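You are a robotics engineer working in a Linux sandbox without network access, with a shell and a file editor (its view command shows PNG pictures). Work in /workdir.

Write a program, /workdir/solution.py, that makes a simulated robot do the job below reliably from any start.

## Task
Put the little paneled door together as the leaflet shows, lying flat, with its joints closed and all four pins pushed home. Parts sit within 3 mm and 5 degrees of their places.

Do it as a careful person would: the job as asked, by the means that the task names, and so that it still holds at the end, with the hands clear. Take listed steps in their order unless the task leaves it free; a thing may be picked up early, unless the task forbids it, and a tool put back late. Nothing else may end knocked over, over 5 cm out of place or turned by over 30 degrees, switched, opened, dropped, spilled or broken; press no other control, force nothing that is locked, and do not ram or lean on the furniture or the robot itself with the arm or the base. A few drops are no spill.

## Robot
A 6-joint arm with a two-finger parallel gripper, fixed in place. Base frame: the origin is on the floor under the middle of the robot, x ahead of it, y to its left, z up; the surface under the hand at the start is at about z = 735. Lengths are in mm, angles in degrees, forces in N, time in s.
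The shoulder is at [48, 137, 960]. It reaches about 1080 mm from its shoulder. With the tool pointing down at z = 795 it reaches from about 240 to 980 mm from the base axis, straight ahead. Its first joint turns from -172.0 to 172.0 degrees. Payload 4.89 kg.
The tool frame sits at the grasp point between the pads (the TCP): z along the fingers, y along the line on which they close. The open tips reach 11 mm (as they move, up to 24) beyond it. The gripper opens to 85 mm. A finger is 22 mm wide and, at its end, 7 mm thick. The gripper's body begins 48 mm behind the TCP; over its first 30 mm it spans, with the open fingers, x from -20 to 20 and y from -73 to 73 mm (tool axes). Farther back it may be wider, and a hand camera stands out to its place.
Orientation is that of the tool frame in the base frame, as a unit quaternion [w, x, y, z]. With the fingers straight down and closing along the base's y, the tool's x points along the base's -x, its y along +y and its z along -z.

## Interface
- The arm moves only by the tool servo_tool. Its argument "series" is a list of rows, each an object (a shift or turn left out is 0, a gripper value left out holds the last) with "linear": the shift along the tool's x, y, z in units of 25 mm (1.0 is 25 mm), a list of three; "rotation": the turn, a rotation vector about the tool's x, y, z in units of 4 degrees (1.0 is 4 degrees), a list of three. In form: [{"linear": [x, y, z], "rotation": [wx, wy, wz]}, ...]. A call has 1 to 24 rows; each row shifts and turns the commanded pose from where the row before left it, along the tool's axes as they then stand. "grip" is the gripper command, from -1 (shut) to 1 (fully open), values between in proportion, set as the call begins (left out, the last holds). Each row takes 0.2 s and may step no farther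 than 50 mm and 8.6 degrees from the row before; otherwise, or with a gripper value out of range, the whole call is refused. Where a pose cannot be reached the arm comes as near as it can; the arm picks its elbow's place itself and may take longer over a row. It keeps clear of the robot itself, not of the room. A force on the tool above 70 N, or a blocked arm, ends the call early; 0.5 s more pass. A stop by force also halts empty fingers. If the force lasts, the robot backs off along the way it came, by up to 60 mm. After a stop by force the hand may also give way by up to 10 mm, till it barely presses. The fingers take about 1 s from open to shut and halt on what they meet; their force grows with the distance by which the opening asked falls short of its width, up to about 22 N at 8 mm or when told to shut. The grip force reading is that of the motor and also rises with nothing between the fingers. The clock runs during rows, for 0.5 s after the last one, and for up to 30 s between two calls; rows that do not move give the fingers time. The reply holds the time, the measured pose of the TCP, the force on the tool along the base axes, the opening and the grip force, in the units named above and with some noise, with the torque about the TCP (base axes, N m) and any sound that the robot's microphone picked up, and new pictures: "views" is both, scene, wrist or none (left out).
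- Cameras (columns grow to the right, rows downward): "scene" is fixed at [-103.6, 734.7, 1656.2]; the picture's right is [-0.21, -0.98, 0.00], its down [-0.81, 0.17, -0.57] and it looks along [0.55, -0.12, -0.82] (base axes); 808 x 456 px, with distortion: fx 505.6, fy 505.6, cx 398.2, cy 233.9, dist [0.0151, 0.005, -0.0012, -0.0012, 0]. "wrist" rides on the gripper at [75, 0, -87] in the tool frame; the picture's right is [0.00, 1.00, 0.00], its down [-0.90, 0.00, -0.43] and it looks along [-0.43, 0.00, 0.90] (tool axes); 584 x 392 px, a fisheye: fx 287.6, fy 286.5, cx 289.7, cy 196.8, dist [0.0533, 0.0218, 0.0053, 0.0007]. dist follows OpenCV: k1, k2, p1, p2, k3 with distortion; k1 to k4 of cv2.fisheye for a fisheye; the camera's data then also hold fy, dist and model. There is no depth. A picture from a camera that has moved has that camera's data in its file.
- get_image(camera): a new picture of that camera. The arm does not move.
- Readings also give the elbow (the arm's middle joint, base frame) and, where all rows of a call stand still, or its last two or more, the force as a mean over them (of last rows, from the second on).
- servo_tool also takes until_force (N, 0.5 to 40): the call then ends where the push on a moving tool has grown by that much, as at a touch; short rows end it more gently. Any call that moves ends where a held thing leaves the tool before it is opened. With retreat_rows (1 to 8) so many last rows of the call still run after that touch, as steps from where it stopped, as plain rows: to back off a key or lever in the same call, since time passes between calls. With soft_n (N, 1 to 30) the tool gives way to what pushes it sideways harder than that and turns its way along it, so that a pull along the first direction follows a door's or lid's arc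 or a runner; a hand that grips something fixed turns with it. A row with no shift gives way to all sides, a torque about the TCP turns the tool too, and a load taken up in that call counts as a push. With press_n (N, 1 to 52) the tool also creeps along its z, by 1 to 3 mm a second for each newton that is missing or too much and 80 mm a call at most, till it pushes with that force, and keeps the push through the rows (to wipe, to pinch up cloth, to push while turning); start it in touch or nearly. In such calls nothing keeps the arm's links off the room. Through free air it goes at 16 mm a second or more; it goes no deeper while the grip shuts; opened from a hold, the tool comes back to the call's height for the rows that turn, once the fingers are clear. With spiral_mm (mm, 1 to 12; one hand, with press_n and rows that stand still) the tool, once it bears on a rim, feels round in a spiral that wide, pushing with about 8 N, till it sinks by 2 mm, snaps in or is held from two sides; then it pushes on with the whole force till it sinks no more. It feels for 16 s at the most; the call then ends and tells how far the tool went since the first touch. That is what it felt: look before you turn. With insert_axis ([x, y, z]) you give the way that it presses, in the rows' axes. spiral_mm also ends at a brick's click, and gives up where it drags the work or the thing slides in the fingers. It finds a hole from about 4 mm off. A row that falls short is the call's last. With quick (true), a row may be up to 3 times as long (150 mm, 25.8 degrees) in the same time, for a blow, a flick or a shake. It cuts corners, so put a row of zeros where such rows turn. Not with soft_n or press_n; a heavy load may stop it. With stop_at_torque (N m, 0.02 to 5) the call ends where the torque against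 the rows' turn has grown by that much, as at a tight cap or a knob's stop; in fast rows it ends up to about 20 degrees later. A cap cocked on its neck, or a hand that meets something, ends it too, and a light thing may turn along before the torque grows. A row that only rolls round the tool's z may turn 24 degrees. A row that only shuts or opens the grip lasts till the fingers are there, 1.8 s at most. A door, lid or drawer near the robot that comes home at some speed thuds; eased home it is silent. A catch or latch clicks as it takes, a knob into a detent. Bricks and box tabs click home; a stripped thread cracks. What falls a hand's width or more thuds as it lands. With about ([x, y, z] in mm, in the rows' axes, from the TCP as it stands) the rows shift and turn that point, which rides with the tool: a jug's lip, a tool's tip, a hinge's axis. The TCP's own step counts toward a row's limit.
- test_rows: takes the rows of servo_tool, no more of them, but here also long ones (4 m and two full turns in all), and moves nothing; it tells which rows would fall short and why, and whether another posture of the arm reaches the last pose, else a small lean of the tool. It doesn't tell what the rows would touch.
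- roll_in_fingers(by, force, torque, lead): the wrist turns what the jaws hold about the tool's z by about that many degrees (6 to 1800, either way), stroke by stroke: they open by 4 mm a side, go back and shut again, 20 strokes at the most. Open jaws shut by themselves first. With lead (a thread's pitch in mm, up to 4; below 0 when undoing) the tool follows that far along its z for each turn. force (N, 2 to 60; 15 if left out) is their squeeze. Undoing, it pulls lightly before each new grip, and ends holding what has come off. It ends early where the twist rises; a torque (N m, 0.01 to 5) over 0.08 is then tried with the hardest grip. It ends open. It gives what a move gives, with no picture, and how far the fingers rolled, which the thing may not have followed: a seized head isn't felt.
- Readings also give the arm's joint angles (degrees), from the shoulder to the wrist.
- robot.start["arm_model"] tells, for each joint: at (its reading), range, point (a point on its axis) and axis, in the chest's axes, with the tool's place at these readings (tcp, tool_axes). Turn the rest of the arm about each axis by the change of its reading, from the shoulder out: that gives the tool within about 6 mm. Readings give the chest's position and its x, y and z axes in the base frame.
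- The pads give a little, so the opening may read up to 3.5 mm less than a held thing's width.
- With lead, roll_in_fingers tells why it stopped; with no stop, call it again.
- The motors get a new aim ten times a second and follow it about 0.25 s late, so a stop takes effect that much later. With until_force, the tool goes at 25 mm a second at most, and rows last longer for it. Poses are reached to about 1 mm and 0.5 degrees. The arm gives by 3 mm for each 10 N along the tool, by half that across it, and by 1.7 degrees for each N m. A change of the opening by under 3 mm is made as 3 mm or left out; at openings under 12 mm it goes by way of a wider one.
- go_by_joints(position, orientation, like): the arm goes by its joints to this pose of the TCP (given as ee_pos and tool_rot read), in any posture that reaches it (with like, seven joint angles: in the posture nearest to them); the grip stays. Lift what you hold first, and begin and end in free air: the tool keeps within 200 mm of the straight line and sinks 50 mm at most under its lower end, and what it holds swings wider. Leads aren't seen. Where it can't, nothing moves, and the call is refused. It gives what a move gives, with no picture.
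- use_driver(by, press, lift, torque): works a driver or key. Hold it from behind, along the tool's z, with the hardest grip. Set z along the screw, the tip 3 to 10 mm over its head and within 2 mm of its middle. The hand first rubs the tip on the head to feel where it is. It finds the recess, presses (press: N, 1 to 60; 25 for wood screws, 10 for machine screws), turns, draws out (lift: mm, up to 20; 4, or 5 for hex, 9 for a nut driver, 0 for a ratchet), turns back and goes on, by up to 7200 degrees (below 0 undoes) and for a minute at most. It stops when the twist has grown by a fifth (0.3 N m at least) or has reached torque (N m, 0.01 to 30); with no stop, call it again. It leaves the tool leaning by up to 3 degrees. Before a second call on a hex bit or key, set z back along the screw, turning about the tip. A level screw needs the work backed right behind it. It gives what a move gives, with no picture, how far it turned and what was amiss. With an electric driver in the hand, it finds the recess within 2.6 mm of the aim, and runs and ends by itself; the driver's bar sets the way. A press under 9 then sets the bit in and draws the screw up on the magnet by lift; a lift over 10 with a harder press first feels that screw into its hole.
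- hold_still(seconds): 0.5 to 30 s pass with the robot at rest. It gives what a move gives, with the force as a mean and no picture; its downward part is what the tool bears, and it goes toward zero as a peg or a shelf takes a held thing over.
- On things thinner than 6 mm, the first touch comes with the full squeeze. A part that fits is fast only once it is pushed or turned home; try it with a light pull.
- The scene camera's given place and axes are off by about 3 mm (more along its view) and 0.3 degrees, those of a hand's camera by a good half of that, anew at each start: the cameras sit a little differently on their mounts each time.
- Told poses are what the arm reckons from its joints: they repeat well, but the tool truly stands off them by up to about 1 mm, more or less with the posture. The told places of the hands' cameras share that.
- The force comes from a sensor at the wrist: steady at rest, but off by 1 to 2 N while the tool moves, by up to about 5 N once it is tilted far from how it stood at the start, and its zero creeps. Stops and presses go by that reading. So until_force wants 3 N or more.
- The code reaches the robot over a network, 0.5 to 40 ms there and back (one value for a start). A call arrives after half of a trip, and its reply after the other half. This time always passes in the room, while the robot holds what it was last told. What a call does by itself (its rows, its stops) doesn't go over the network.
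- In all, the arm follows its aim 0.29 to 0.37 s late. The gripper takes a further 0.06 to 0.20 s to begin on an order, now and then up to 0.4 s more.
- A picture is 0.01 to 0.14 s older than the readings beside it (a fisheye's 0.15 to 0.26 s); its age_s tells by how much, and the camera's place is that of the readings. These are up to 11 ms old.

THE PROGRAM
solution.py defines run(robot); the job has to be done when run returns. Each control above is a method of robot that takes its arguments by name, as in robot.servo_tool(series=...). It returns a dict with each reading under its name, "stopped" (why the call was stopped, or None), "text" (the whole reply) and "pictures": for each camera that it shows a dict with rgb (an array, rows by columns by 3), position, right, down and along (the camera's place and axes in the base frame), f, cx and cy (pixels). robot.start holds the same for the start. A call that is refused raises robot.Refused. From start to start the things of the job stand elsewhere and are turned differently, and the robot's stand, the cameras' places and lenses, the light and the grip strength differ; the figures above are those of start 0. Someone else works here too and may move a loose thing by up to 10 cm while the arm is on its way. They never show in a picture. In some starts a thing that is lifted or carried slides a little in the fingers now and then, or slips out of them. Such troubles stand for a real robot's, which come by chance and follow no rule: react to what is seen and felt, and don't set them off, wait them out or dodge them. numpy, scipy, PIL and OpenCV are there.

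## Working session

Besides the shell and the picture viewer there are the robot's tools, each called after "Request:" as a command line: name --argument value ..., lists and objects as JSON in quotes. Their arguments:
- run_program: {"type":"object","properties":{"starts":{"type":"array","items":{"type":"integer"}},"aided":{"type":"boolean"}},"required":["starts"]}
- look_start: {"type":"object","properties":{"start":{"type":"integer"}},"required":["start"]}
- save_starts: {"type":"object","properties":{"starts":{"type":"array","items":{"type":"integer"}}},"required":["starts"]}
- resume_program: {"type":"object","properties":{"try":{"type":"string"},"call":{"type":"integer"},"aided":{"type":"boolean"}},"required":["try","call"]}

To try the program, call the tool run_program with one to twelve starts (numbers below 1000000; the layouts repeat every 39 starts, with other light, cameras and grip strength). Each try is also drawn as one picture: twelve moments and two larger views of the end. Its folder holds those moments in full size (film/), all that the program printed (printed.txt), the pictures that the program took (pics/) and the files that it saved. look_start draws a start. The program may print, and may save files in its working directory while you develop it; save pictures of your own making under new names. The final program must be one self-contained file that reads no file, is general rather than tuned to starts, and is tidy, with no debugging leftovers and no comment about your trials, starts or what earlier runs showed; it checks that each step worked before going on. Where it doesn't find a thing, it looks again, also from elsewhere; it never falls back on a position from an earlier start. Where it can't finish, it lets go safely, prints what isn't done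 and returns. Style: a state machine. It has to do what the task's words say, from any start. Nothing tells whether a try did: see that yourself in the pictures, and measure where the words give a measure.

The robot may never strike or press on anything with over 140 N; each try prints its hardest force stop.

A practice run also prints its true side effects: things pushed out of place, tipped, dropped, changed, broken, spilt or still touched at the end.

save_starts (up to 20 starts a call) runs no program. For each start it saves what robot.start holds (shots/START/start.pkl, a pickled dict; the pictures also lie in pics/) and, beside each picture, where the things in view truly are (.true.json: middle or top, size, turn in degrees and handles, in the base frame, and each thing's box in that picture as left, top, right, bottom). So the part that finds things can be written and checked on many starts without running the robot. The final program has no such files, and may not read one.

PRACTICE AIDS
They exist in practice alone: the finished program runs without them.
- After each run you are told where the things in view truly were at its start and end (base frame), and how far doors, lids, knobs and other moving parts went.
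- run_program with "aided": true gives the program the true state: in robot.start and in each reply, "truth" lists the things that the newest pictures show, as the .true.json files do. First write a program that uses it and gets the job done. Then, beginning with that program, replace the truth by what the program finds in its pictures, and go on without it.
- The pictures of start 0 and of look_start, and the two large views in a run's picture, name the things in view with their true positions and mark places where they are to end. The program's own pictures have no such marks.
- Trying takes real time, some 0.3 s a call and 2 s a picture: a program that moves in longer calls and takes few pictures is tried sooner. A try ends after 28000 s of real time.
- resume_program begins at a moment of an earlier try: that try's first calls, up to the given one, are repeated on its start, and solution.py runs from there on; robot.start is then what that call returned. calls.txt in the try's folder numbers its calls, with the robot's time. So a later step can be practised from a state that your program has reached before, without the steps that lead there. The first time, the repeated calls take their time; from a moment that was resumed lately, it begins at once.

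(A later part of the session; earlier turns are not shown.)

```bash
cd /workdir && cat src/45_door.py src/50_bench.py
```

```text
# ----------------------------------------------------------------------------------------------
# The door
# ----------------------------------------------------------------------------------------------

class Slot:
    """The place of a flat part in the door; the part slides into it along the door's y.

    It is laid down run_up short of its place, slid in the fingers, and pushed with the fingertips
    over the last push_length.  lane is the half width that the part and the fingers need.
    """

    def __init__(self, kind, x, y, yaw, run_up, push_length, lane, play=1.0, side_play=2.4):
        self.kind, self.pose = kind, flat(x, y, 0, yaw)
        self.run_up, self.push_length, self.play, self.side_play = run_up, push_length, play, side_play
        depth = abs(self.pose.axes @ kind.size)[1]
        self.lane = Solid(box((x - lane, x + lane), (y - run_up - depth - 10, y + depth), (-5, 60)))

    def poses(self, door, short=0.0):
        """The poses that the part may have when it is still short of its place by that much."""
        return [door * flat(0, -short) * self.pose * flat(0, 0, 0, turn) for turn in range(0, 360, self.kind.symmetry)]

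    def error(self, door, thing):
        """How far a part is beside its place, short of it, and turned."""
        beside, ahead, _ = door.local(thing.pose.p) - self.pose.p
        return beside, -ahead, wrap(thing.pose.yaw - door.yaw - self.pose.yaw, self.kind.symmetry)

    def lined_up(self, door, thing):
        beside, short, turn = self.error(door, thing)
        return thing.kind is self.kind and abs(beside) < self.side_play + 6 and -5 < short < self.run_up + 12 and abs(turn) < 6

    def seats(self, door, thing, slack=0.0):
        beside, short, turn = self.error(door, thing)
        skew = abs(np.radians(turn)) * self.kind.size[0] * (self.kind.size[0] > 100)
        return (thing.kind is self.kind and abs(beside) < self.side_play + slack and abs(turn) < 3 + slack
                and -2.5 - slack < short + skew < self.play + slack)


BATTEN_PLACE = flat(0, 32.7)
HINGE_SLOT = Slot(HINGE_STILE, 0, 0, 0, run_up=30, push_length=45, lane=120, play=3.0, side_play=12.0)
RAIL_SLOTS = [Slot(kind, x, -65, yaw, run_up=40, push_length=0, lane=46)
              for kind, x, yaw in ((MIDDLE_RAIL, 0, 90), (END_RAIL, -90, -90), (END_RAIL, 90, 90))]
PANEL_SLOTS = [Slot(PANEL, x, -65, 90, run_up=132, push_length=76, lane=57, play=1.6) for x in (-45, 45)]
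KNOB_SLOT = Slot(KNOB_STILE, 0, -130, 180, run_up=43, push_length=0, lane=120, play=1.2)
SLOTS = RAIL_SLOTS + PANEL_SLOTS + [KNOB_SLOT]


# ----------------------------------------------------------------------------------------------
# What is known of the bench
# ----------------------------------------------------------------------------------------------

BENCH_HEIGHT = 735.0
CLUTTER_HEIGHT = 48.0
UNLIKELY, LIKELY, CERTAIN = 0.35, 0.6, 0.75


class Chart:
    """A grid on the bench, onto which the layers of several pictures are laid."""

    def __init__(self, frame, x, y, pitch):
        self.frame, self.pitch = frame, pitch
        self.corner = np.array([x[0], y[0]], float)
        ticks = [np.arange(low, high, pitch) for low, high in (x, y)]
        self.points = frame(np.stack(np.meshgrid(*ticks, [0.0], indexing="ij"), -1)[:, :, 0])

    def cells(self, points):
        """Points as (column, row) of the grid, the way View.read takes them."""
        return ((self.frame.local(points)[..., :2] - self.corner) / self.pitch)[..., ::-1]

    def layers(self, views, names, height, hiding=()):
        """The layers at that height; steep and near sights count most, those of hiding things not at all."""
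        points = self.points + height * UP
        sums, weights = np.zeros((len(names), *points.shape[:2])), 1e-3
        for view in views:
            clear = view.clear.copy()
            for thing in hiding:
                for solid in thing.kind.bodies:
                    view.paint(clear, thing.pose(solid.points), 0.0, rim=2)
            pixels, sight = view.project(points), view.frame.p - points
            weight = view.read(clear, pixels) * (sight[..., 2] / norm(sight)) ** 2 * 300 / norm(sight)
            sums += [weight * view.read(view.layers[name], pixels) for name in names]
            weights = weights + weight
        return dict(zip(names, (sums / weights).astype(np.float32)))

    def peaks(self, score, least, apart, count):
        """The cells of the highest scores, best first."""
        score = score.copy()
        for _ in range(count):
            row, column = np.unravel_index(np.argmax(score), score.shape)
            if score[row, column] < least:
                return
            cv2.circle(score, (int(column), int(row)), int(apart / self.pitch), -1.0, -1)
            yield row, column

    def matches(self, kind, layers, count=6):
        """The level poses at which a kind's shape fits the layers best."""
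        span = np.ceil((norm(kind.size[:2]) + 9) / self.pitch) * self.pitch
        ticks = np.arange(-span, span + 0.1, self.pitch)
        grid = np.stack(np.meshgrid(ticks, ticks, [THICKNESS / 2], indexing="ij"), -1)[:, :, 0]
        main = kind.marks[0][0]
        badges = [mark for mark in kind.marks if mark[0] in ("brass", "walnut")]
        yaws = np.arange(0, kind.symmetry if badges else min(kind.symmetry, 180), 4.0)
        best, best_yaw = np.full(self.points.shape[:2], -1.0, np.float32), 0.0
        for yaw in yaws:
            distance = Thing(kind, flat(0, 0, 0, yaw)).distance(grid)
            inside, outside = distance < -1, (distance > 3) & (distance < 9)
            score = cv2.filter2D(layers[main], -1, inside / inside.sum() - outside / outside.sum())
            for name, points in badges:
                kernel = np.zeros(inside.shape)
                cells = np.rint((points @ about_z(yaw).T + span)[:, :2] / self.pitch).astype(int)
                np.add.at(kernel, tuple(cells.T), 0.5 / len(cells))
                score += cv2.filter2D(layers[name], -1, kernel) - 0.3
            best, best_yaw = np.maximum(best, score), np.where(score > best, yaw, best_yaw)
        return [Pose(self.points[cell], about_z(self.frame.yaw + best_yaw[cell]))
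                for cell in self.peaks(best, 0.2, 16, count)]


def fitted(thing, views, others, spans=(7, 4, 2.5, 2.5)):
    """Refines a guessed thing; gives its likeness and the thing."""
    refine(thing, views, others, spans)
    return likeness(thing, views, others) or 0.0, thing


def best_of(scored):
    return max(scored, key=lambda pair: pair[0], default=(0.0, None))


def pin_pose(head, axis):
    """A pin from the middle of its head and the direction from its tip to its head."""
    turn = np.cross(UP, axis)
    return Pose(head - PIN_HEAD * axis, rotation(unit(turn) * np.degrees(np.arctan2(norm(turn), axis[2]))))


class Bench:
    """The things on the bench, kept up to date from the pictures.

    home is the door's frame when its hinge stile lies against the batten.
    """

    def __init__(self):
        self.things = []
        self.mount = self.home = self.chart = self.leaflet = self.room = self.clutter = None

    def all(self, *kinds):
        return [thing for thing in self.things if thing.kind in kinds]

    def one(self, kind):
        return self.all(kind)[0]

    def besides(self, *things):
        return [thing for thing in self.things if thing not in things]

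    def loose(self):
        return [thing for thing in self.things if thing.slot is None and thing.kind not in (BATTEN, HOLDER)]

    def loose_pins(self):
        return [pin for pin in self.all(PIN) if pin.socket is None or pin.socket[0].kind is HOLDER]

    def missing(self):
        return [kind for kind, count in STOCK.items() for _ in range(count - len(self.all(kind)))]

    def frame_of(self, slot):
        """The frame that a slot is given in."""
        return self.home if slot is HINGE_SLOT else self.one(HINGE_STILE).pose

    def part_in(self, slot):
        return next((thing for thing in self.things if thing.slot is slot), None)

    def pin_in(self, socket):
        return next((thing for thing in self.things if thing.socket == socket), None)

    def in_lane(self, slot, part):
        """The things, other than the door and the part, that are in the way into a slot."""
        frame = self.frame_of(slot)
        return [thing for thing in self.besides(part, *self.all(BATTEN)) if thing.slot is None
                and slot.lane.distance(frame.local(thing.bulk)).min() < (5 if thing.kind is PIN else 0)]

    def clutter_gap(self, points, radii):
        if self.clutter is None:
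            return np.inf
        cells = np.clip(self.chart.cells(points), 0, np.subtract(self.clutter.shape[::-1], 1))
        return (np.maximum(View.read(self.clutter, cells) - 1, points[:, 2] - BENCH_HEIGHT - CLUTTER_HEIGHT) - radii).min()

    def adopt(self, base):
        """Sets the work place by the batten, whose front faces the robot's base."""
        pose = self.one(BATTEN).pose
        self.home = pose * flat(0, 0, 0, 0 if pose.local(base)[1] < 0 else 180) * BATTEN_PLACE.inverse()
        self.one(BATTEN).pose = self.home * BATTEN_PLACE
        self.chart = Chart(self.home, (-450, 450), (-390, 230), 2.0)

    def update(self, views):
        """Fits the known things to new pictures; drops and returns those that are no longer there."""
        gone = []
        closed = self.part_in(KNOB_SLOT) is not None
        for thing in sorted(self.besides(*self.all(BATTEN)), key=lambda thing: list(STOCK).index(thing.kind)):
            if thing.socket:
                self.seat(thing, thing.socket)
            if closed and thing.slot in RAIL_SLOTS + PANEL_SLOTS:
                thing.pose = thing.slot.poses(self.frame_of(thing.slot))[0]
            elif not self.follow(thing, views):
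                gone.append(thing)
        if any(thing.kind is HINGE_STILE for thing in gone):
            gone += [thing for thing in self.besides(*gone) if thing.slot]
        gone += [thing for thing in self.besides(*gone) if thing.socket and thing.socket[0] in gone]
        self.things = self.besides(*gone)
        self.note_slots()
        return gone

    def follow(self, thing, views):
        """Fits one thing anew where the pictures show it well; False if they show that it is gone."""
        others, before = self.besides(thing), thing.pose
        thing.likeness = likeness(thing, views, others)
        if thing.likeness is None:
            return True
        score = fitted(thing, views, others)[0]
        near = min(norm((view.frame.p - thing.middle)[:2]) for view in views) < 280
        if near and score >= max(LIKELY, thing.likeness - 0.1):
            thing.likeness = score
            if thing.kind is END_RAIL and thing.slot is None:
                self.orient(thing, views)
        else:
            thing.pose = before
        return max(score, thing.likeness) >= UNLIKELY

    def note_slots(self):
        """Marks the flat parts that sit in their places, and unmarks those that have left them."""
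        if self.home is None or not self.all(HINGE_STILE):
            return
        for slot in [HINGE_SLOT] + SLOTS:
            frame, part = self.frame_of(slot), self.part_in(slot)
            if part and not slot.seats(frame, part, slack=1.5):
                part.slot = None
            for thing in self.all(slot.kind):
                if thing.slot is None and slot.seats(frame, thing):
                    thing.slot = slot

    @staticmethod
    def seat(pin, socket):
        """Stands a pin in a hole, at the height that it has."""
        x, y, z = socket[0].mouth(socket[1])
        pin.pose, pin.socket, pin.freedom = flat(x, y, max(pin.pose.p[2], z - PIN_SHANK)), socket, SOCKETED

    def support(self, pin):
        """Works out whether an upright pin stands on the bench or in a hole."""
        for owner in self.all(HINGE_STILE, KNOB_STILE, HOLDER):
            for index in range(len(owner.kind.holes)):
                if norm((owner.mouth(index) - pin.pose.p)[:2]) < 5:
                    return self.seat(pin, (owner, index))
        if abs(pin.pose.p[2] - BENCH_HEIGHT) < 2.5:
            pin.pose, pin.freedom = flat(*pin.pose.p[:2], BENCH_HEIGHT), STANDING

    def orient(self, rail, views):
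        rail.groove_evidence += groove_evidence(rail, views, self.besides(rail))
        if rail.groove_evidence < 0:
            rail.pose, rail.groove_evidence = rail.pose * flat(0, 0, 0, 180), -rail.groove_evidence

    def search(self, views, kinds=tuple(STOCK)):
        """Looks for the missing things in the pictures: first at their places by the hinge stile."""
        for kind in kinds:
            if kind in self.missing() and self.all(HINGE_STILE):
                places = [BATTEN_PLACE] * (kind is BATTEN) + [slot.pose for slot in SLOTS if slot.kind is kind]
                for place in places:
                    self.admit(*fitted(Thing(kind, self.one(HINGE_STILE).pose * place), views, self.things))
            if kind in self.missing():
                self.search_pins(views) if kind is PIN else self.search_flat(kind, views)
        self.note_slots()

    def admit(self, score, thing):
        """Takes up a thing that is likely enough, still missing, and not inside another one."""
        if score < (CERTAIN if thing.kind is PIN else LIKELY) or thing.kind not in self.missing():
            return False
        if any(other.distance(thing.middle) < 0 or thing.distance(other.middle) < 0 or
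               other.kind is thing.kind and other.distance(thing.middle) < 5 for other in self.things):
            return False
        self.things.append(thing)
        thing.likeness = score
        if thing.freedom is UPRIGHT:
            self.support(thing)
        return True

    def search_flat(self, kind, views):
        names = list({name for name, _ in kind.marks})
        layers = self.chart.layers(views, names, min(kind.size[2], THICKNESS), self.things)
        for pose in self.chart.matches(kind, layers):
            if kind not in self.missing():
                break
            ways = (pose, pose * flat(0, 0, 0, 180)) if kind is KNOB_STILE else (pose,)
            score, thing = best_of(fitted(Thing(kind, way), views, self.things) for way in ways)
            if self.admit(score, thing) and kind is END_RAIL:
                self.orient(thing, views)

    def search_pins(self, views):
        heights = (7.0, 17.0, 27.0, 37.0, 47.0)
        disc = cv2.getStructuringElement(cv2.MORPH_ELLIPSE, (7, 7)).astype(np.float32)
        scores = [cv2.filter2D(self.chart.layers(views, ["walnut"], height, self.all(PIN))["walnut"], -1,
                               disc / disc.sum()) - 0.002 * abs(height - PIN_HEAD) for height in heights]
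        level = np.argmax(scores, 0)
        knobs = [thing.middle[:2] for thing in self.all(KNOB_STILE)]
        guesses = []
        for cell in self.chart.peaks(np.max(scores, 0), 0.45, 12, 24):
            head = self.chart.points[cell] + heights[level[cell]] * UP
            if all(norm(head[:2] - knob) > 22 for knob in knobs):
                guesses.append(self.fit_pin(head, views))
        for score, pin in sorted(guesses, key=lambda pair: -pair[0]):
            self.admit(score, pin)

    def fit_pin(self, head, views):
        """The best account of a pin whose head is seen near that point: upright, leaning or lying."""
        eyes = [view.frame.p - head for view in views if view.sample("walnut", head[None])[1][0]]
        sight = sum(eye / norm(eye) ** 3 for eye in eyes) + 1e-9 * UP

        def guess(axis, height):
            return pin_pose(head + sight * (BENCH_HEIGHT + height - head[2]) / sight[2], axis)

        def walnut(pose):
            samples = [view.sample("walnut", pose(lattice(0, 0, (2, 32), 3))) for view in views]
            return sum(values[seen].sum() for values, seen in samples)

        poses = [guess(UP, height) for height in {PIN_HEAD, max(PIN_HEAD, head[2] - BENCH_HEIGHT)}]
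        score, pin = best_of(fitted(Thing(PIN, pose, UPRIGHT), views, self.things) for pose in poses)
        options = [(score, pin)] if pin.pose.p[2] > BENCH_HEIGHT - 4 else []
        if options and score > 0.9:
            return options[0]
        for tilt in np.radians([40, 80]):
            axes = [about_z(yaw) @ [np.sin(tilt), 0, np.cos(tilt)] for yaw in range(0, 360, 15)]
            pose = max((guess(axis, 2.5 + PIN_HEAD * axis[2]) for axis in axes), key=walnut)
            score, pin = fitted(Thing(PIN, pose, LEANING), views, self.things, (6, 5, 4, 3, 2.5, 2.5))
            if pin.pose.tilt > 15:
                options.append((score - 0.08, pin))
        return best_of(options)

    def find_leaflet(self, views):
        """Finds the leaflet's bottom edge behind the batten, and then where the white ends on it."""
        def white(points):
            samples = [view.sample("pale", points) for view in views]
            return sum((values - 0.4) * seen for values, seen in samples) / (0.5 + sum(seen for _, seen in samples))

        poses = [self.chart.frame * flat(0, y, 0, yaw) for y in range(50, 150, 3) for yaw in range(-10, 11)]
        above, before = (white(np.array([pose(lattice(120, (y, y), (z, z), 8)) for pose in poses]))
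                         for y, z in ((2, 5.5), (-4, 0)))
        pose = poses[np.argmax((above - before).mean(1))]
        strip = lattice(450, (3, 3), (8, 8), 4)
        middle = strip[np.argmax(np.convolve(white(pose(strip)), np.ones(105), "same"))]
        score, leaflet = fitted(Thing(LEAFLET, pose * flat(middle[0], 0)), views, self.things)
        if score >= LIKELY:
            self.leaflet = leaflet

    def map_room(self, views):
        """Charts how far each spot is from the edge of the job's mat and from other people's things."""
        layers = self.chart.layers(views, ["mat"], 0.0, self.things)
        square = np.ones((5, 5), np.uint8)
        green = cv2.morphologyEx((layers["mat"] > 0.5).astype(np.uint8), cv2.MORPH_OPEN, square)
        mat = cv2.fillConvexPoly(np.zeros_like(green), cv2.convexHull(cv2.findNonZero(green)), 1)
        foreign = self.chart.layers(views, ["foreign"], 12.0, self.things + [self.leaflet])["foreign"] > 0.6
        foreign[:, :np.argmax(mat.mean(0) > 0.3) + 6] = False
        foreign = cv2.morphologyEx(foreign.astype(np.uint8), cv2.MORPH_OPEN, square)
        self.room, self.clutter = (cv2.distanceTransform(free, cv2.DIST_L2, 5) * self.chart.pitch
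                                   for free in (mat * (1 - foreign), 1 - foreign))
```

```bash
cd /workdir && cat src/60_planner.py src/70_hands.py
```

```text
# ----------------------------------------------------------------------------------------------
# Planning
# ----------------------------------------------------------------------------------------------

CARRY_HEIGHT = 56.0
HOVER = 90.0
LEANS = (0, 8, -8, 16, -16, 24, -24, 32, -32)
WIDTHS = {END_RAIL: 40, MIDDLE_RAIL: 40, HINGE_STILE: 40, PANEL: 60, KNOB_STILE: 22, PIN: 14}


@functools.lru_cache(maxsize=None)
def hand_spheres(opening, width):
    """Centres and radii of spheres that cover the hand, and the room that it closes through."""
    half, tip = opening / 2, tip_reach(opening)
    finger = np.vstack([lattice(11, (width / 2, half + 7.5), (tip - 38, tip), 5.6),
                        lattice(8, (half + 12.5, half + 12.5), (tip - 42, tip - 3), 5.6)])
    finger = np.vstack([np.c_[finger, np.zeros(len(finger))], [0, half + 15, tip - 52, 15], [0, half + 8, -55, 22]])
    body = [[0, 0, z, 43] for z in (-95, -140, -190)] + [[78, 0, -93, 25], [-48, 0, -95, 30]]
    spheres = np.vstack([finger, finger * [1, -1, 1, 1], body])
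    return spheres[:, :3], spheres[:, 3]


def pinch(point, yaw, lean, width, floor):
    """The hand that has a point between its pads, with their lowest corner at the height floor."""
    sine, cosine, room = np.sin(np.radians(lean)), np.cos(np.radians(lean)), point[2] - floor
    from_side = min(11.0, 0.5 * room / (abs(sine) + 1e-9))
    from_tip = (room - from_side * abs(sine)) / cosine
    return Hand(point, yaw, lean).placing([np.sign(sine) * (11 - from_side), 0, tip_reach(width) - from_tip], point)


def upright_over(held, yaw, target):
    """The hand that stands a pin, held at that pose in the tool's frame, with its tip at the target."""
    x, _, z = held.axes[:, 2]
    return Hand(target, yaw, np.degrees(np.arctan2(-x, -z))).placing(held.p, target)


class Grasp:
    """A way to take a thing.  release is the hand that puts it down, blockers must be moved first."""

    def __init__(self, thing, hand, opening, cost):
        self.thing, self.hand, self.opening, self.cost = thing, hand, opening, cost
        self.width, self.stance = WIDTHS[thing.kind], thing.stance
        self.release = self.target = None
        self.blockers = []


class Planner:
    """Chooses grasps, places and routes that the arm reaches without touching anything."""

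    def __init__(self, bench, kinematics):
        self.bench, self.kinematics = bench, kinematics

    def gaps(self, hands, opening, width=None, ignoring=(), load=None):
        """The least gap of the hands, and of the points of a load, to each thing near them.

        The key None stands for the bench and for other people's things.
        """
        centres, radii = hand_spheres(round(opening), round(opening if width is None else width))
        if load is not None:
            centres, radii = np.vstack([centres, load]), np.r_[radii, np.zeros(len(load))]
        points = np.vstack([np.vstack([hand(centres), self.kinematics.wrist_points(hand)]) for hand in hands])
        radii = np.tile(np.r_[radii, 58, 58, 58], len(hands))
        heights = points[:, 2] - radii - BENCH_HEIGHT
        gaps = {None: min(heights[radii > 0].min() - 8, self.bench.clutter_gap(points, radii))}
        for thing in self.bench.besides(*ignoring) + [self.bench.leaflet]:
            near = (heights < thing.pose.p[2] - BENCH_HEIGHT + thing.kind.size[2] + 25) & (
                norm(points - thing.middle) - radii < norm(thing.kind.size) + 25)
            if near.any():
                gaps[thing] = (thing.distance(points[near]) - radii[near]).min() - self.margin(thing)
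        return gaps

    @staticmethod
    def margin(thing):
        return {PIN: 3.0, LEAFLET: 8.0}.get(thing.kind, 1.0)

    def works_at(self, hand):
        """Whether the arm reaches a hand, and the ways to it from above."""
        return all(map(self.kinematics.reaches, (hand, hand.backed(HOVER), hand.shifted(CARRY_HEIGHT * UP))))

    def strain(self, hand):
        stretch, roll = self.kinematics.solve(hand)
        return 0.2 * abs(hand.lean) + 0.02 * abs(roll) + 100 * max(0.0, stretch - 0.96)

    def judge(self, hand, opening, width, ignoring):
        """The cost of working at a hand, and what is in the way there."""
        approach = [hand.backed(back) for back in (0, 14, 35, HOVER)] + [hand.shifted(CARRY_HEIGHT * UP)]
        gaps = self.gaps(approach, opening, width, ignoring)
        cost = self.strain(hand) + sum(np.clip(7 - gap, 0, 7) ** 2 / 6 for gap in gaps.values())
        return cost, [thing for thing, gap in gaps.items() if gap < 0]

    @staticmethod
    def holds(thing):
        """The ways to hold a thing, wherever it is."""
        kind, pose, width = thing.kind, thing.pose, WIDTHS[thing.kind]
        if thing.freedom is LEANING:
            yaw, floor = heading(pose.axes[:, 2]), max(BENCH_HEIGHT + 2, thing.middle[2] - 8)
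            ways = [(pose([0, 0, PIN_HEAD + 1]), yaw + turn, lean, floor, 0)
                    for turn in (0, 180) for lean in range(-64, 65, 8)]
        elif kind is PIN:
            ways = [(thing.middle, yaw, lean, pose.p[2] + PIN_SHANK + 1.8 - sink * abs(lean), -5 * sink * abs(lean))
                    for yaw in range(0, 360, 15) for lean in LEANS for sink in {0, 0.2 * (abs(lean) > 10)}]
        elif kind is KNOB_STILE:
            ways = [(pose([0, 0, 36]), pose.yaw + turn, lean, BENCH_HEIGHT + 26, 0)
                    for turn in range(0, 360, 15) for lean in LEANS]
        else:
            ways = [(pose([x, 0, THICKNESS / 2]), pose.yaw + turn, lean, BENCH_HEIGHT + 3, 0.25 * abs(x))
                    for x in (0, 10, -10, 20, -20, 30, -30) for turn in (0, 180) for lean in LEANS]
        return [Grasp(thing, pinch(point, yaw, lean, width, floor), width + spare, cost + (20 - spare) / 2)
                for point, yaw, lean, floor, cost in ways for spare in (20, 10)]

    def grasps(self, thing, fixed=()):
        """The grasps within reach that only loose parts may be in the way of, best first."""
        movable = set(self.bench.loose()) - set(fixed)
        grasps = []
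        for grasp in self.holds(thing):
            if self.works_at(grasp.hand):
                cost, grasp.blockers = self.judge(grasp.hand, grasp.opening, grasp.width, [thing])
                grasp.cost += cost + 60 * len(grasp.blockers)
                if movable.issuperset(grasp.blockers):
                    grasps.append(grasp)
        return sorted(grasps, key=lambda grasp: grasp.cost)

    def transfer(self, thing, targets, fixed=()):
        """The best grasp that also puts the thing at one of the (cost, pose) targets, or None."""
        best, least = None, np.inf
        for grasp in self.grasps(thing, fixed) if targets else ():
            if grasp.cost + min(cost for cost, _ in targets) >= least:
                break
            options = [(grasp.cost + cost + self.strain(release), release, target) for cost, target in targets
                       for release in self.releases(grasp, target) if self.kinematics.reaches(release)]
            for total, release, target in sorted(options, key=lambda option: option[0])[:12]:
                if total >= least or not self.works_at(release):
                    continue
                cost, in_way = self.judge(release, grasp.opening, grasp.width, [thing] + grasp.blockers)
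                total += cost - self.strain(release)
                if not in_way and total < least:
                    best, least = grasp, total
                    grasp.release, grasp.target = release, target
        return best

    @staticmethod
    def releases(grasp, target):
        """The hands that bring a grasped thing to a target; for a pin that is the mouth of a hole."""
        if grasp.thing.kind is not PIN:
            return [grasp.hand.carried(grasp.thing.pose, target)]
        held = grasp.hand.inverse() * grasp.thing.pose
        hands = [upright_over(held, target.yaw + turn, target.p - PIN_SHANK * UP) for turn in range(0, 360, 30)]
        short = max(0.0, target.p[2] + 1.5 - fingertip_height(hands[0], grasp.width))
        return [hand.shifted(short * UP) for hand in hands if short < PIN_SHANK - 8]

    def parking(self, thing):
        """Free spots for a flat part, clear of the door and its lanes, as (cost, pose)."""
        bench, chart = self.bench, self.bench.chart
        free = np.ones(chart.points.shape[:2], np.uint8)
        outlines = [other.pose(solid.points) for other in bench.besides(thing) + [bench.leaflet]
                    for solid in other.kind.solids]
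        for outline in outlines + [bench.home(slot.lane.points) for slot in SLOTS]:
            cv2.fillConvexPoly(free, cv2.convexHull(np.rint(chart.cells(outline)).astype(np.int32)), 0)
        room = np.minimum(cv2.distanceTransform(free, cv2.DIST_L2, 5) * chart.pitch, bench.room)
        spots = chart.points[room > thing.kind.size[1] + 6][::23]
        spots = spots[chart.frame.local(spots)[:, 1] < 0]
        length, width, _ = thing.kind.size
        footprint = face(length, width, 0)
        if thing.kind is not KNOB_STILE:
            footprint = np.vstack([footprint, face(10, width + 16, 0)])
        targets = []
        for yaw in chart.frame.yaw + np.arange(0, 180, 15):
            gap = View.read(room, chart.cells(spots[:, None] + footprint @ about_z(yaw).T)).min(1, initial=40.0)
            cost = (np.clip(30 - gap, 0, None) ** 2 / 15 + 0.01 * norm(spots - thing.pose.p)
                    + 0.5 * np.clip(norm(spots[:, :2] - self.kinematics.base[:2]) - 840, 0, None))
            targets += [(cost[i], Pose(spots[i], about_z(yaw + turn)))
                        for i in np.argsort(cost)[:12:4] if gap[i] > 6 for turn in (0, 180)]
        return targets

    def shove(self, thing, way, distance, opening, ignoring=()):
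        """The hand whose fingertips just touch a flat part in order to push it, and what is in the way."""
        tips = hand_spheres(round(opening), round(opening))
        tips = tips[0][tips[1] == 0]
        best = (np.inf, None, [])
        for turn, lean in itertools.product((0, 180), LEANS):
            hand = pinch(thing.middle, heading(way) + turn, lean, opening, BENCH_HEIGHT + 3)
            backs = np.arange(thing.kind.size[0] + 40, 0, -0.25)
            touching = thing.distance(hand(tips)[None, hand(tips)[:, 2] < BENCH_HEIGHT + 45] - backs[:, None, None] * way)
            hand = hand.shifted(-backs[np.argmax(touching.min(1) < 0)] * way)
            stops = [hand.shifted(along * way) for along in np.linspace(-8, distance, 4)]
            if all(map(self.works_at, stops)):
                costs, in_way = zip(*(self.judge(stop, opening, opening, [thing, *ignoring]) for stop in stops))
                in_way = list(dict.fromkeys(sum(in_way, [])))
                if set(self.bench.loose()).issuperset(in_way):
                    best = min(best, (max(costs) + 60 * len(in_way), hand, in_way), key=lambda option: option[0])
        return best[1:]

    def pressing(self, point):
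        """The hand whose shut fingertips just touch a point from above."""
        hands = [Hand(point, self.bench.home.yaw + turn, lean).placing([10 * np.sign(lean), 0, tip_reach(0)], point)
                 for turn in range(0, 360, 30) for lean in LEANS]
        judged = [(self.judge(hand.shifted(6 * UP), 0, 0, []), hand) for hand in hands if self.works_at(hand)]
        free = [(cost, hand) for (cost, in_way), hand in judged if not in_way]
        if not free:
            raise Setback("a pin cannot be reached")
        return min(free, key=lambda option: option[0])[1]

    def route(self, start, goal, opening, carried=None, load=None):
        """Waypoints from one raised hand to another that keep clear of the leaflet."""
        frame = self.bench.chart.frame
        height = max(start.p[2], goal.p[2])

        def drawn_in(hand, sideways):
            x, y, _ = frame.local(hand.p)
            p = frame([np.clip(x, -sideways, sideways), min(y, -150), 0])
            return Hand([p[0], p[1], height], hand.turn, hand.lean)

        def gap(stops):
            stops = [start] + [self.kinematics.unwound(stop) for stop in stops]
            hands = [hand for a, b in zip(stops, stops[1:]) for hand in line(a, b, 25)]
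            if not all(map(self.kinematics.reaches, hands[:-1])):
                return -np.inf
            return min(self.gaps(hands, opening, None, [carried], load).values())

        routes = [[goal], [start.at_height(height), goal.at_height(height), goal],
                  [drawn_in(start, 400), goal], [drawn_in(goal, 400), goal],
                  [drawn_in(start, 400), drawn_in(goal, 400), goal],
                  [drawn_in(start, 400), drawn_in(start, 0), drawn_in(goal, 0), drawn_in(goal, 400), goal]]
        ends = min(6.0, *self.gaps([start, goal], opening, None, [carried], load).values())
        return max(routes, key=lambda stops: min(gap(stops), ends - 0.5))

    def vantage(self, point, merit):
        """The hand for a close picture of a point whose camera has the greatest merit(eye)."""
        hands = [Hand(point, yaw, lean).backed(distance) for yaw in range(0, 360, 20)
                 for lean in (-20, 0, 20, 35) for distance in (125, 170, 240)]
        hands = [hand for hand in hands if self.kinematics.reaches(hand)]
        hands.sort(key=lambda hand: 0.01 * self.strain(hand) - merit(hand(CAMERA_PLACE) - point))
        things = [thing for thing in self.bench.things if thing.distance(point) > 8] + [self.bench.leaflet]
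        for hand in hands:
            if (min(self.gaps([hand], FULL_OPENING).values()) > 12
                    and all(thing.entry(hand(CAMERA_PLACE), point[None])[0] > 1 for thing in things)):
                return hand
        raise Setback("there is no place to look from")


def fingertip_height(hand, opening):
    return hand([[x, 0, tip_reach(opening)] for x in (-11, 11)])[:, 2].min()


# ----------------------------------------------------------------------------------------------
# Handling
# ----------------------------------------------------------------------------------------------

TOUCH, SLIDE_FORCE = 5.0, 11.0


class Worker:
    """Looks at, carries and pushes things, and checks each of these as it goes."""

    def __init__(self, robot):
        self.arm, self.bench = Arm(robot), Bench()
        self.planner = Planner(self.bench, self.arm.kinematics)
        self.grasp = self.held = None

    def go(self, *goals, **options):
        if not self.arm.move(*goals, **options):
            raise Setback(f"a move was stopped: {self.arm.reply['stopped']}")

    def travel(self, goal):
        """Goes over the things to a raised hand, with a load or else with open fingers."""
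        if self.grasp:
            thing = self.grasp.thing
            self.go(*self.planner.route(self.arm.aim, goal, self.arm.opening, thing, self.held(thing.kind.bulk)), pace=25)
            self.check_hold()
        else:
            self.go(*self.planner.route(self.arm.aim, goal, FULL_OPENING), opening=FULL_OPENING)

    def view(self):
        picture = self.arm.picture()
        return View(picture, self.arm.pose, self.arm.opening, self.bench.mount)

    def look(self, hand, *wanted):
        """Brings what is known up to date from a picture there; the wanted things must show in it."""
        self.travel(hand)
        if self.arm.opening < FULL_OPENING - 3:
            self.arm.grip(FULL_OPENING)
        view = self.view()
        gone = self.bench.update([view])
        gone += [thing for thing in wanted if (thing.likeness or 0) < LIKELY and thing not in gone]
        if gone:
            self.bench.things = self.bench.besides(*gone)
            raise Setback(f"the {gone[0].kind.name} is not where it was")
        return view

    def check_hold(self):
        if not self.arm.holds(self.grasp.width):
            raise Setback(f"the {self.grasp.thing.kind.name} is not in the fingers")

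    def approach(self, hand, opening):
        """Comes down from hovering along the fingers, feeling for the last of the way."""
        self.go(hand.backed(45), opening=opening)
        self.go(hand, guard=TOUCH + 2, pace=12)

    def withdraw(self):
        self.go(self.arm.aim.backed(HOVER))

    def take(self, grasp):
        """Looks at a thing once more and closes the fingers on it; False if the plan no longer holds."""
        thing = grasp.thing
        self.look(grasp.hand.backed(HOVER), thing)
        hand = grasp.hand.carried(grasp.stance, thing.stance)
        if (abs(wrap(hand.turn - grasp.hand.turn)) > 25 or not self.planner.works_at(hand)
                or self.planner.judge(hand, grasp.opening, grasp.width, [thing])[1]):
            return False
        grasp.hand, grasp.stance = hand, thing.stance
        self.approach(hand, grasp.opening)
        self.arm.grip(0)
        self.grasp, self.held = grasp, hand.inverse() * thing.pose
        thing.slot = thing.socket = None
        self.check_hold()
        return True

    def lift(self):
        self.go(self.arm.aim.shifted(CARRY_HEIGHT * UP), pace=15)
        self.check_hold()

    def let_go(self):
        """Opens the fingers and draws them back; the thing is taken to stay as it was held."""
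        grasp, self.grasp = self.grasp, None
        pose = self.arm.pose * self.held
        grasp.thing.pose = pose if grasp.thing.kind is PIN else flat(*pose.p[:2], BENCH_HEIGHT, pose.yaw)
        self.arm.grip(grasp.opening)
        self.withdraw()

    def set_down(self, hand):
        """Lowers the load until the bench bears it."""
        self.travel(hand.shifted(CARRY_HEIGHT * UP))
        self.arm.move(hand.shifted(-2 * UP), guard=TOUCH, pace=8)
        self.check_hold()
        if self.arm.pose.p[2] - hand.p[2] > 12:
            raise Setback(f"something is under the {self.grasp.thing.kind.name}")

    def carry(self, grasp):
        """Moves a flat part to the grasp's target."""
        if self.take(grasp):
            self.lift()
            self.set_down(grasp.release)
            self.let_go()
            self.look(self.arm.aim, grasp.thing)

    def slide(self, grasp, slot):
        """Slides a part that lies before its slot into it, in the fingers."""
        part, bench = grasp.thing, self.bench
        if not self.take(grasp):
            return
        frame = bench.frame_of(slot)
        across, along = frame.axes[:, 0], frame.axes[:, 1]
        end = min(slot.poses(frame, slot.push_length), key=lambda pose: abs(wrap(pose.yaw - part.pose.yaw)))
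        goal = grasp.hand.carried(part.pose, end)
        for aside in (0.0, 1.4, -1.4, 2.8, -2.8):
            short = (goal.p - self.arm.pose.p) @ along + 4 * (aside != 0)
            self.arm.move(goal.shifted(aside * across - short * along), guard=SLIDE_FORCE, pace=4)
            self.arm.move(goal.shifted(aside * across + 3.5 * (not slot.push_length) * along), guard=SLIDE_FORCE, pace=6)
            self.check_hold()
            if (goal.p - self.arm.pose.p) @ along < 2.5:
                break
        self.let_go()
        self.look(self.arm.aim, part)

    def push(self, thing, hand, way, distance, opening):
        """Pushes a flat part with the fingertips, from the hand that just touches it."""
        start = hand.shifted(-8 * way)
        self.travel(start.backed(HOVER))
        self.approach(start, opening)
        self.arm.move(hand.shifted(distance * way), guard=SLIDE_FORCE, pace=6)
        thing.pose = Pose(thing.pose.p + way * max(0.0, (self.arm.pose.p - hand.p) @ way), thing.pose.axes)
        self.go(self.arm.aim.shifted(-5 * way))
        self.withdraw()
        self.look(self.planner.vantage(thing.middle, lambda eye: -norm(eye) / 100), thing)

    def plug(self, grasp, socket):
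        """Puts a pin into a hole."""
        pin, (owner, index) = grasp.thing, socket
        if not self.take(grasp):
            return
        self.centre_pin()
        self.lift()
        yaw = grasp.release.turn
        self.travel(upright_over(self.held, yaw, owner.mouth(index) + 36 * UP))
        sight = self.measure_pin(owner)
        for attempt, aside in enumerate((0.0, 0.0, 1.6, -1.6, 3.2, -3.2, 4.8, -4.8)):
            mouth = owner.mouth(index) + aside * about_z(yaw)[:, 0]
            above = upright_over(self.held, yaw, mouth + 6 * UP)
            if attempt:
                self.go(self.arm.aim.at_height(above.p[2]))
            self.arm.settle(above)
            room = min(PIN_SHANK + 7.5, fingertip_height(above, grasp.width) - mouth[2])
            self.arm.move(self.arm.aim.shifted(-room * UP), guard=TOUCH, pace=4)
            self.check_hold()
            depth = mouth[2] - self.arm.pose(self.held.p)[2]
            if depth > min(room - 8, 9):
                break
            if attempt == 0:
                self.held.p -= sight * depth / abs((self.arm.pose.axes @ sight)[2])
        else:
            raise Setback("the pin does not go into its hole")
        self.let_go()
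        pin.pose.p[2] = owner.mouth(index)[2] - PIN_SHANK
        self.bench.seat(pin, socket)
        self.look(self.arm.aim, pin)

    def centre_pin(self):
        """The pads bring a pin into the plane between them."""
        head, axis = self.held([0, 0, PIN_HEAD]) * [1, 0, 1], unit(self.held.axes[:, 2] * [1, 0, 1])
        self.held = Pose(head - PIN_HEAD * axis, np.stack([np.cross([0, 1, 0], axis), [0, 1, 0], axis], 1))

    def measure_pin(self, owner):
        """Sees in one picture how the pin sits in the fingers and where its hole is.

        Gives the line of sight to the pin's tip, in the tool's frame.
        """
        view, pin = self.view(), self.grasp.thing
        pin.pose, pin.freedom = self.arm.pose * self.held, PINCHED
        refine(pin, [view], self.bench.besides(pin), (8, 6, 4, 3, 3))
        self.held = self.arm.pose.inverse() * pin.pose
        if not self.bench.follow(owner, [view]):
            self.bench.things.remove(owner)
            raise Setback(f"the {owner.kind.name} is not where it was")
        return unit(self.held.p - self.arm.pose.local(view.frame.p))

    def press(self, pin):
        """Pushes a pin home with the shut fingertips, and feels that it is."""
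        owner, index = pin.socket
        top = owner.mouth(index) + (PIN_LENGTH - PIN_SHANK) * UP
        hand = self.planner.pressing(top)
        self.travel(hand.backed(HOVER))
        self.arm.grip(0)
        self.go(hand.shifted(22 * UP))
        for force in (12.0, 25.0, 40.0):
            self.arm.move(hand.shifted(-0.3 * force * UP - 3 * UP), guard=force, pace=4)
            proud = self.arm.pose.p[2] - hand.p[2]
            self.go(self.arm.aim.shifted((8 + 0.3 * force) * UP))
            if proud < 2.0:
                break
        self.go(hand.shifted(22 * UP), hand.backed(HOVER))
        if abs(proud) > 3.5:
            self.bench.things.remove(pin)
            raise Setback("a pin is not home")
        pin.slot = pin.socket

    def come_clear(self):
        """After a setback: puts back what is still held, lets go, and raises the hand."""
        if self.grasp:
            grasp, thing = self.grasp, self.grasp.thing
            if self.arm.holds(grasp.width) and norm(self.arm.pose.p - grasp.hand.p) > 3:
                self.arm.move(self.arm.aim.at_height(max(self.arm.aim.p[2], grasp.hand.p[2] + CARRY_HEIGHT)))
                self.arm.move(*self.planner.route(self.arm.aim, grasp.hand.shifted(CARRY_HEIGHT * UP), self.arm.opening,
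                                                  thing, self.held(thing.kind.bulk)))
                self.arm.move(grasp.hand, guard=TOUCH, pace=8)
            self.grasp = None
            self.bench.things = self.bench.besides(thing)
            self.arm.grip(grasp.opening)
        low = BENCH_HEIGHT + 110 - self.arm.aim.p[2]
        if low > 0:
            self.arm.move(self.arm.aim.backed(low))
```

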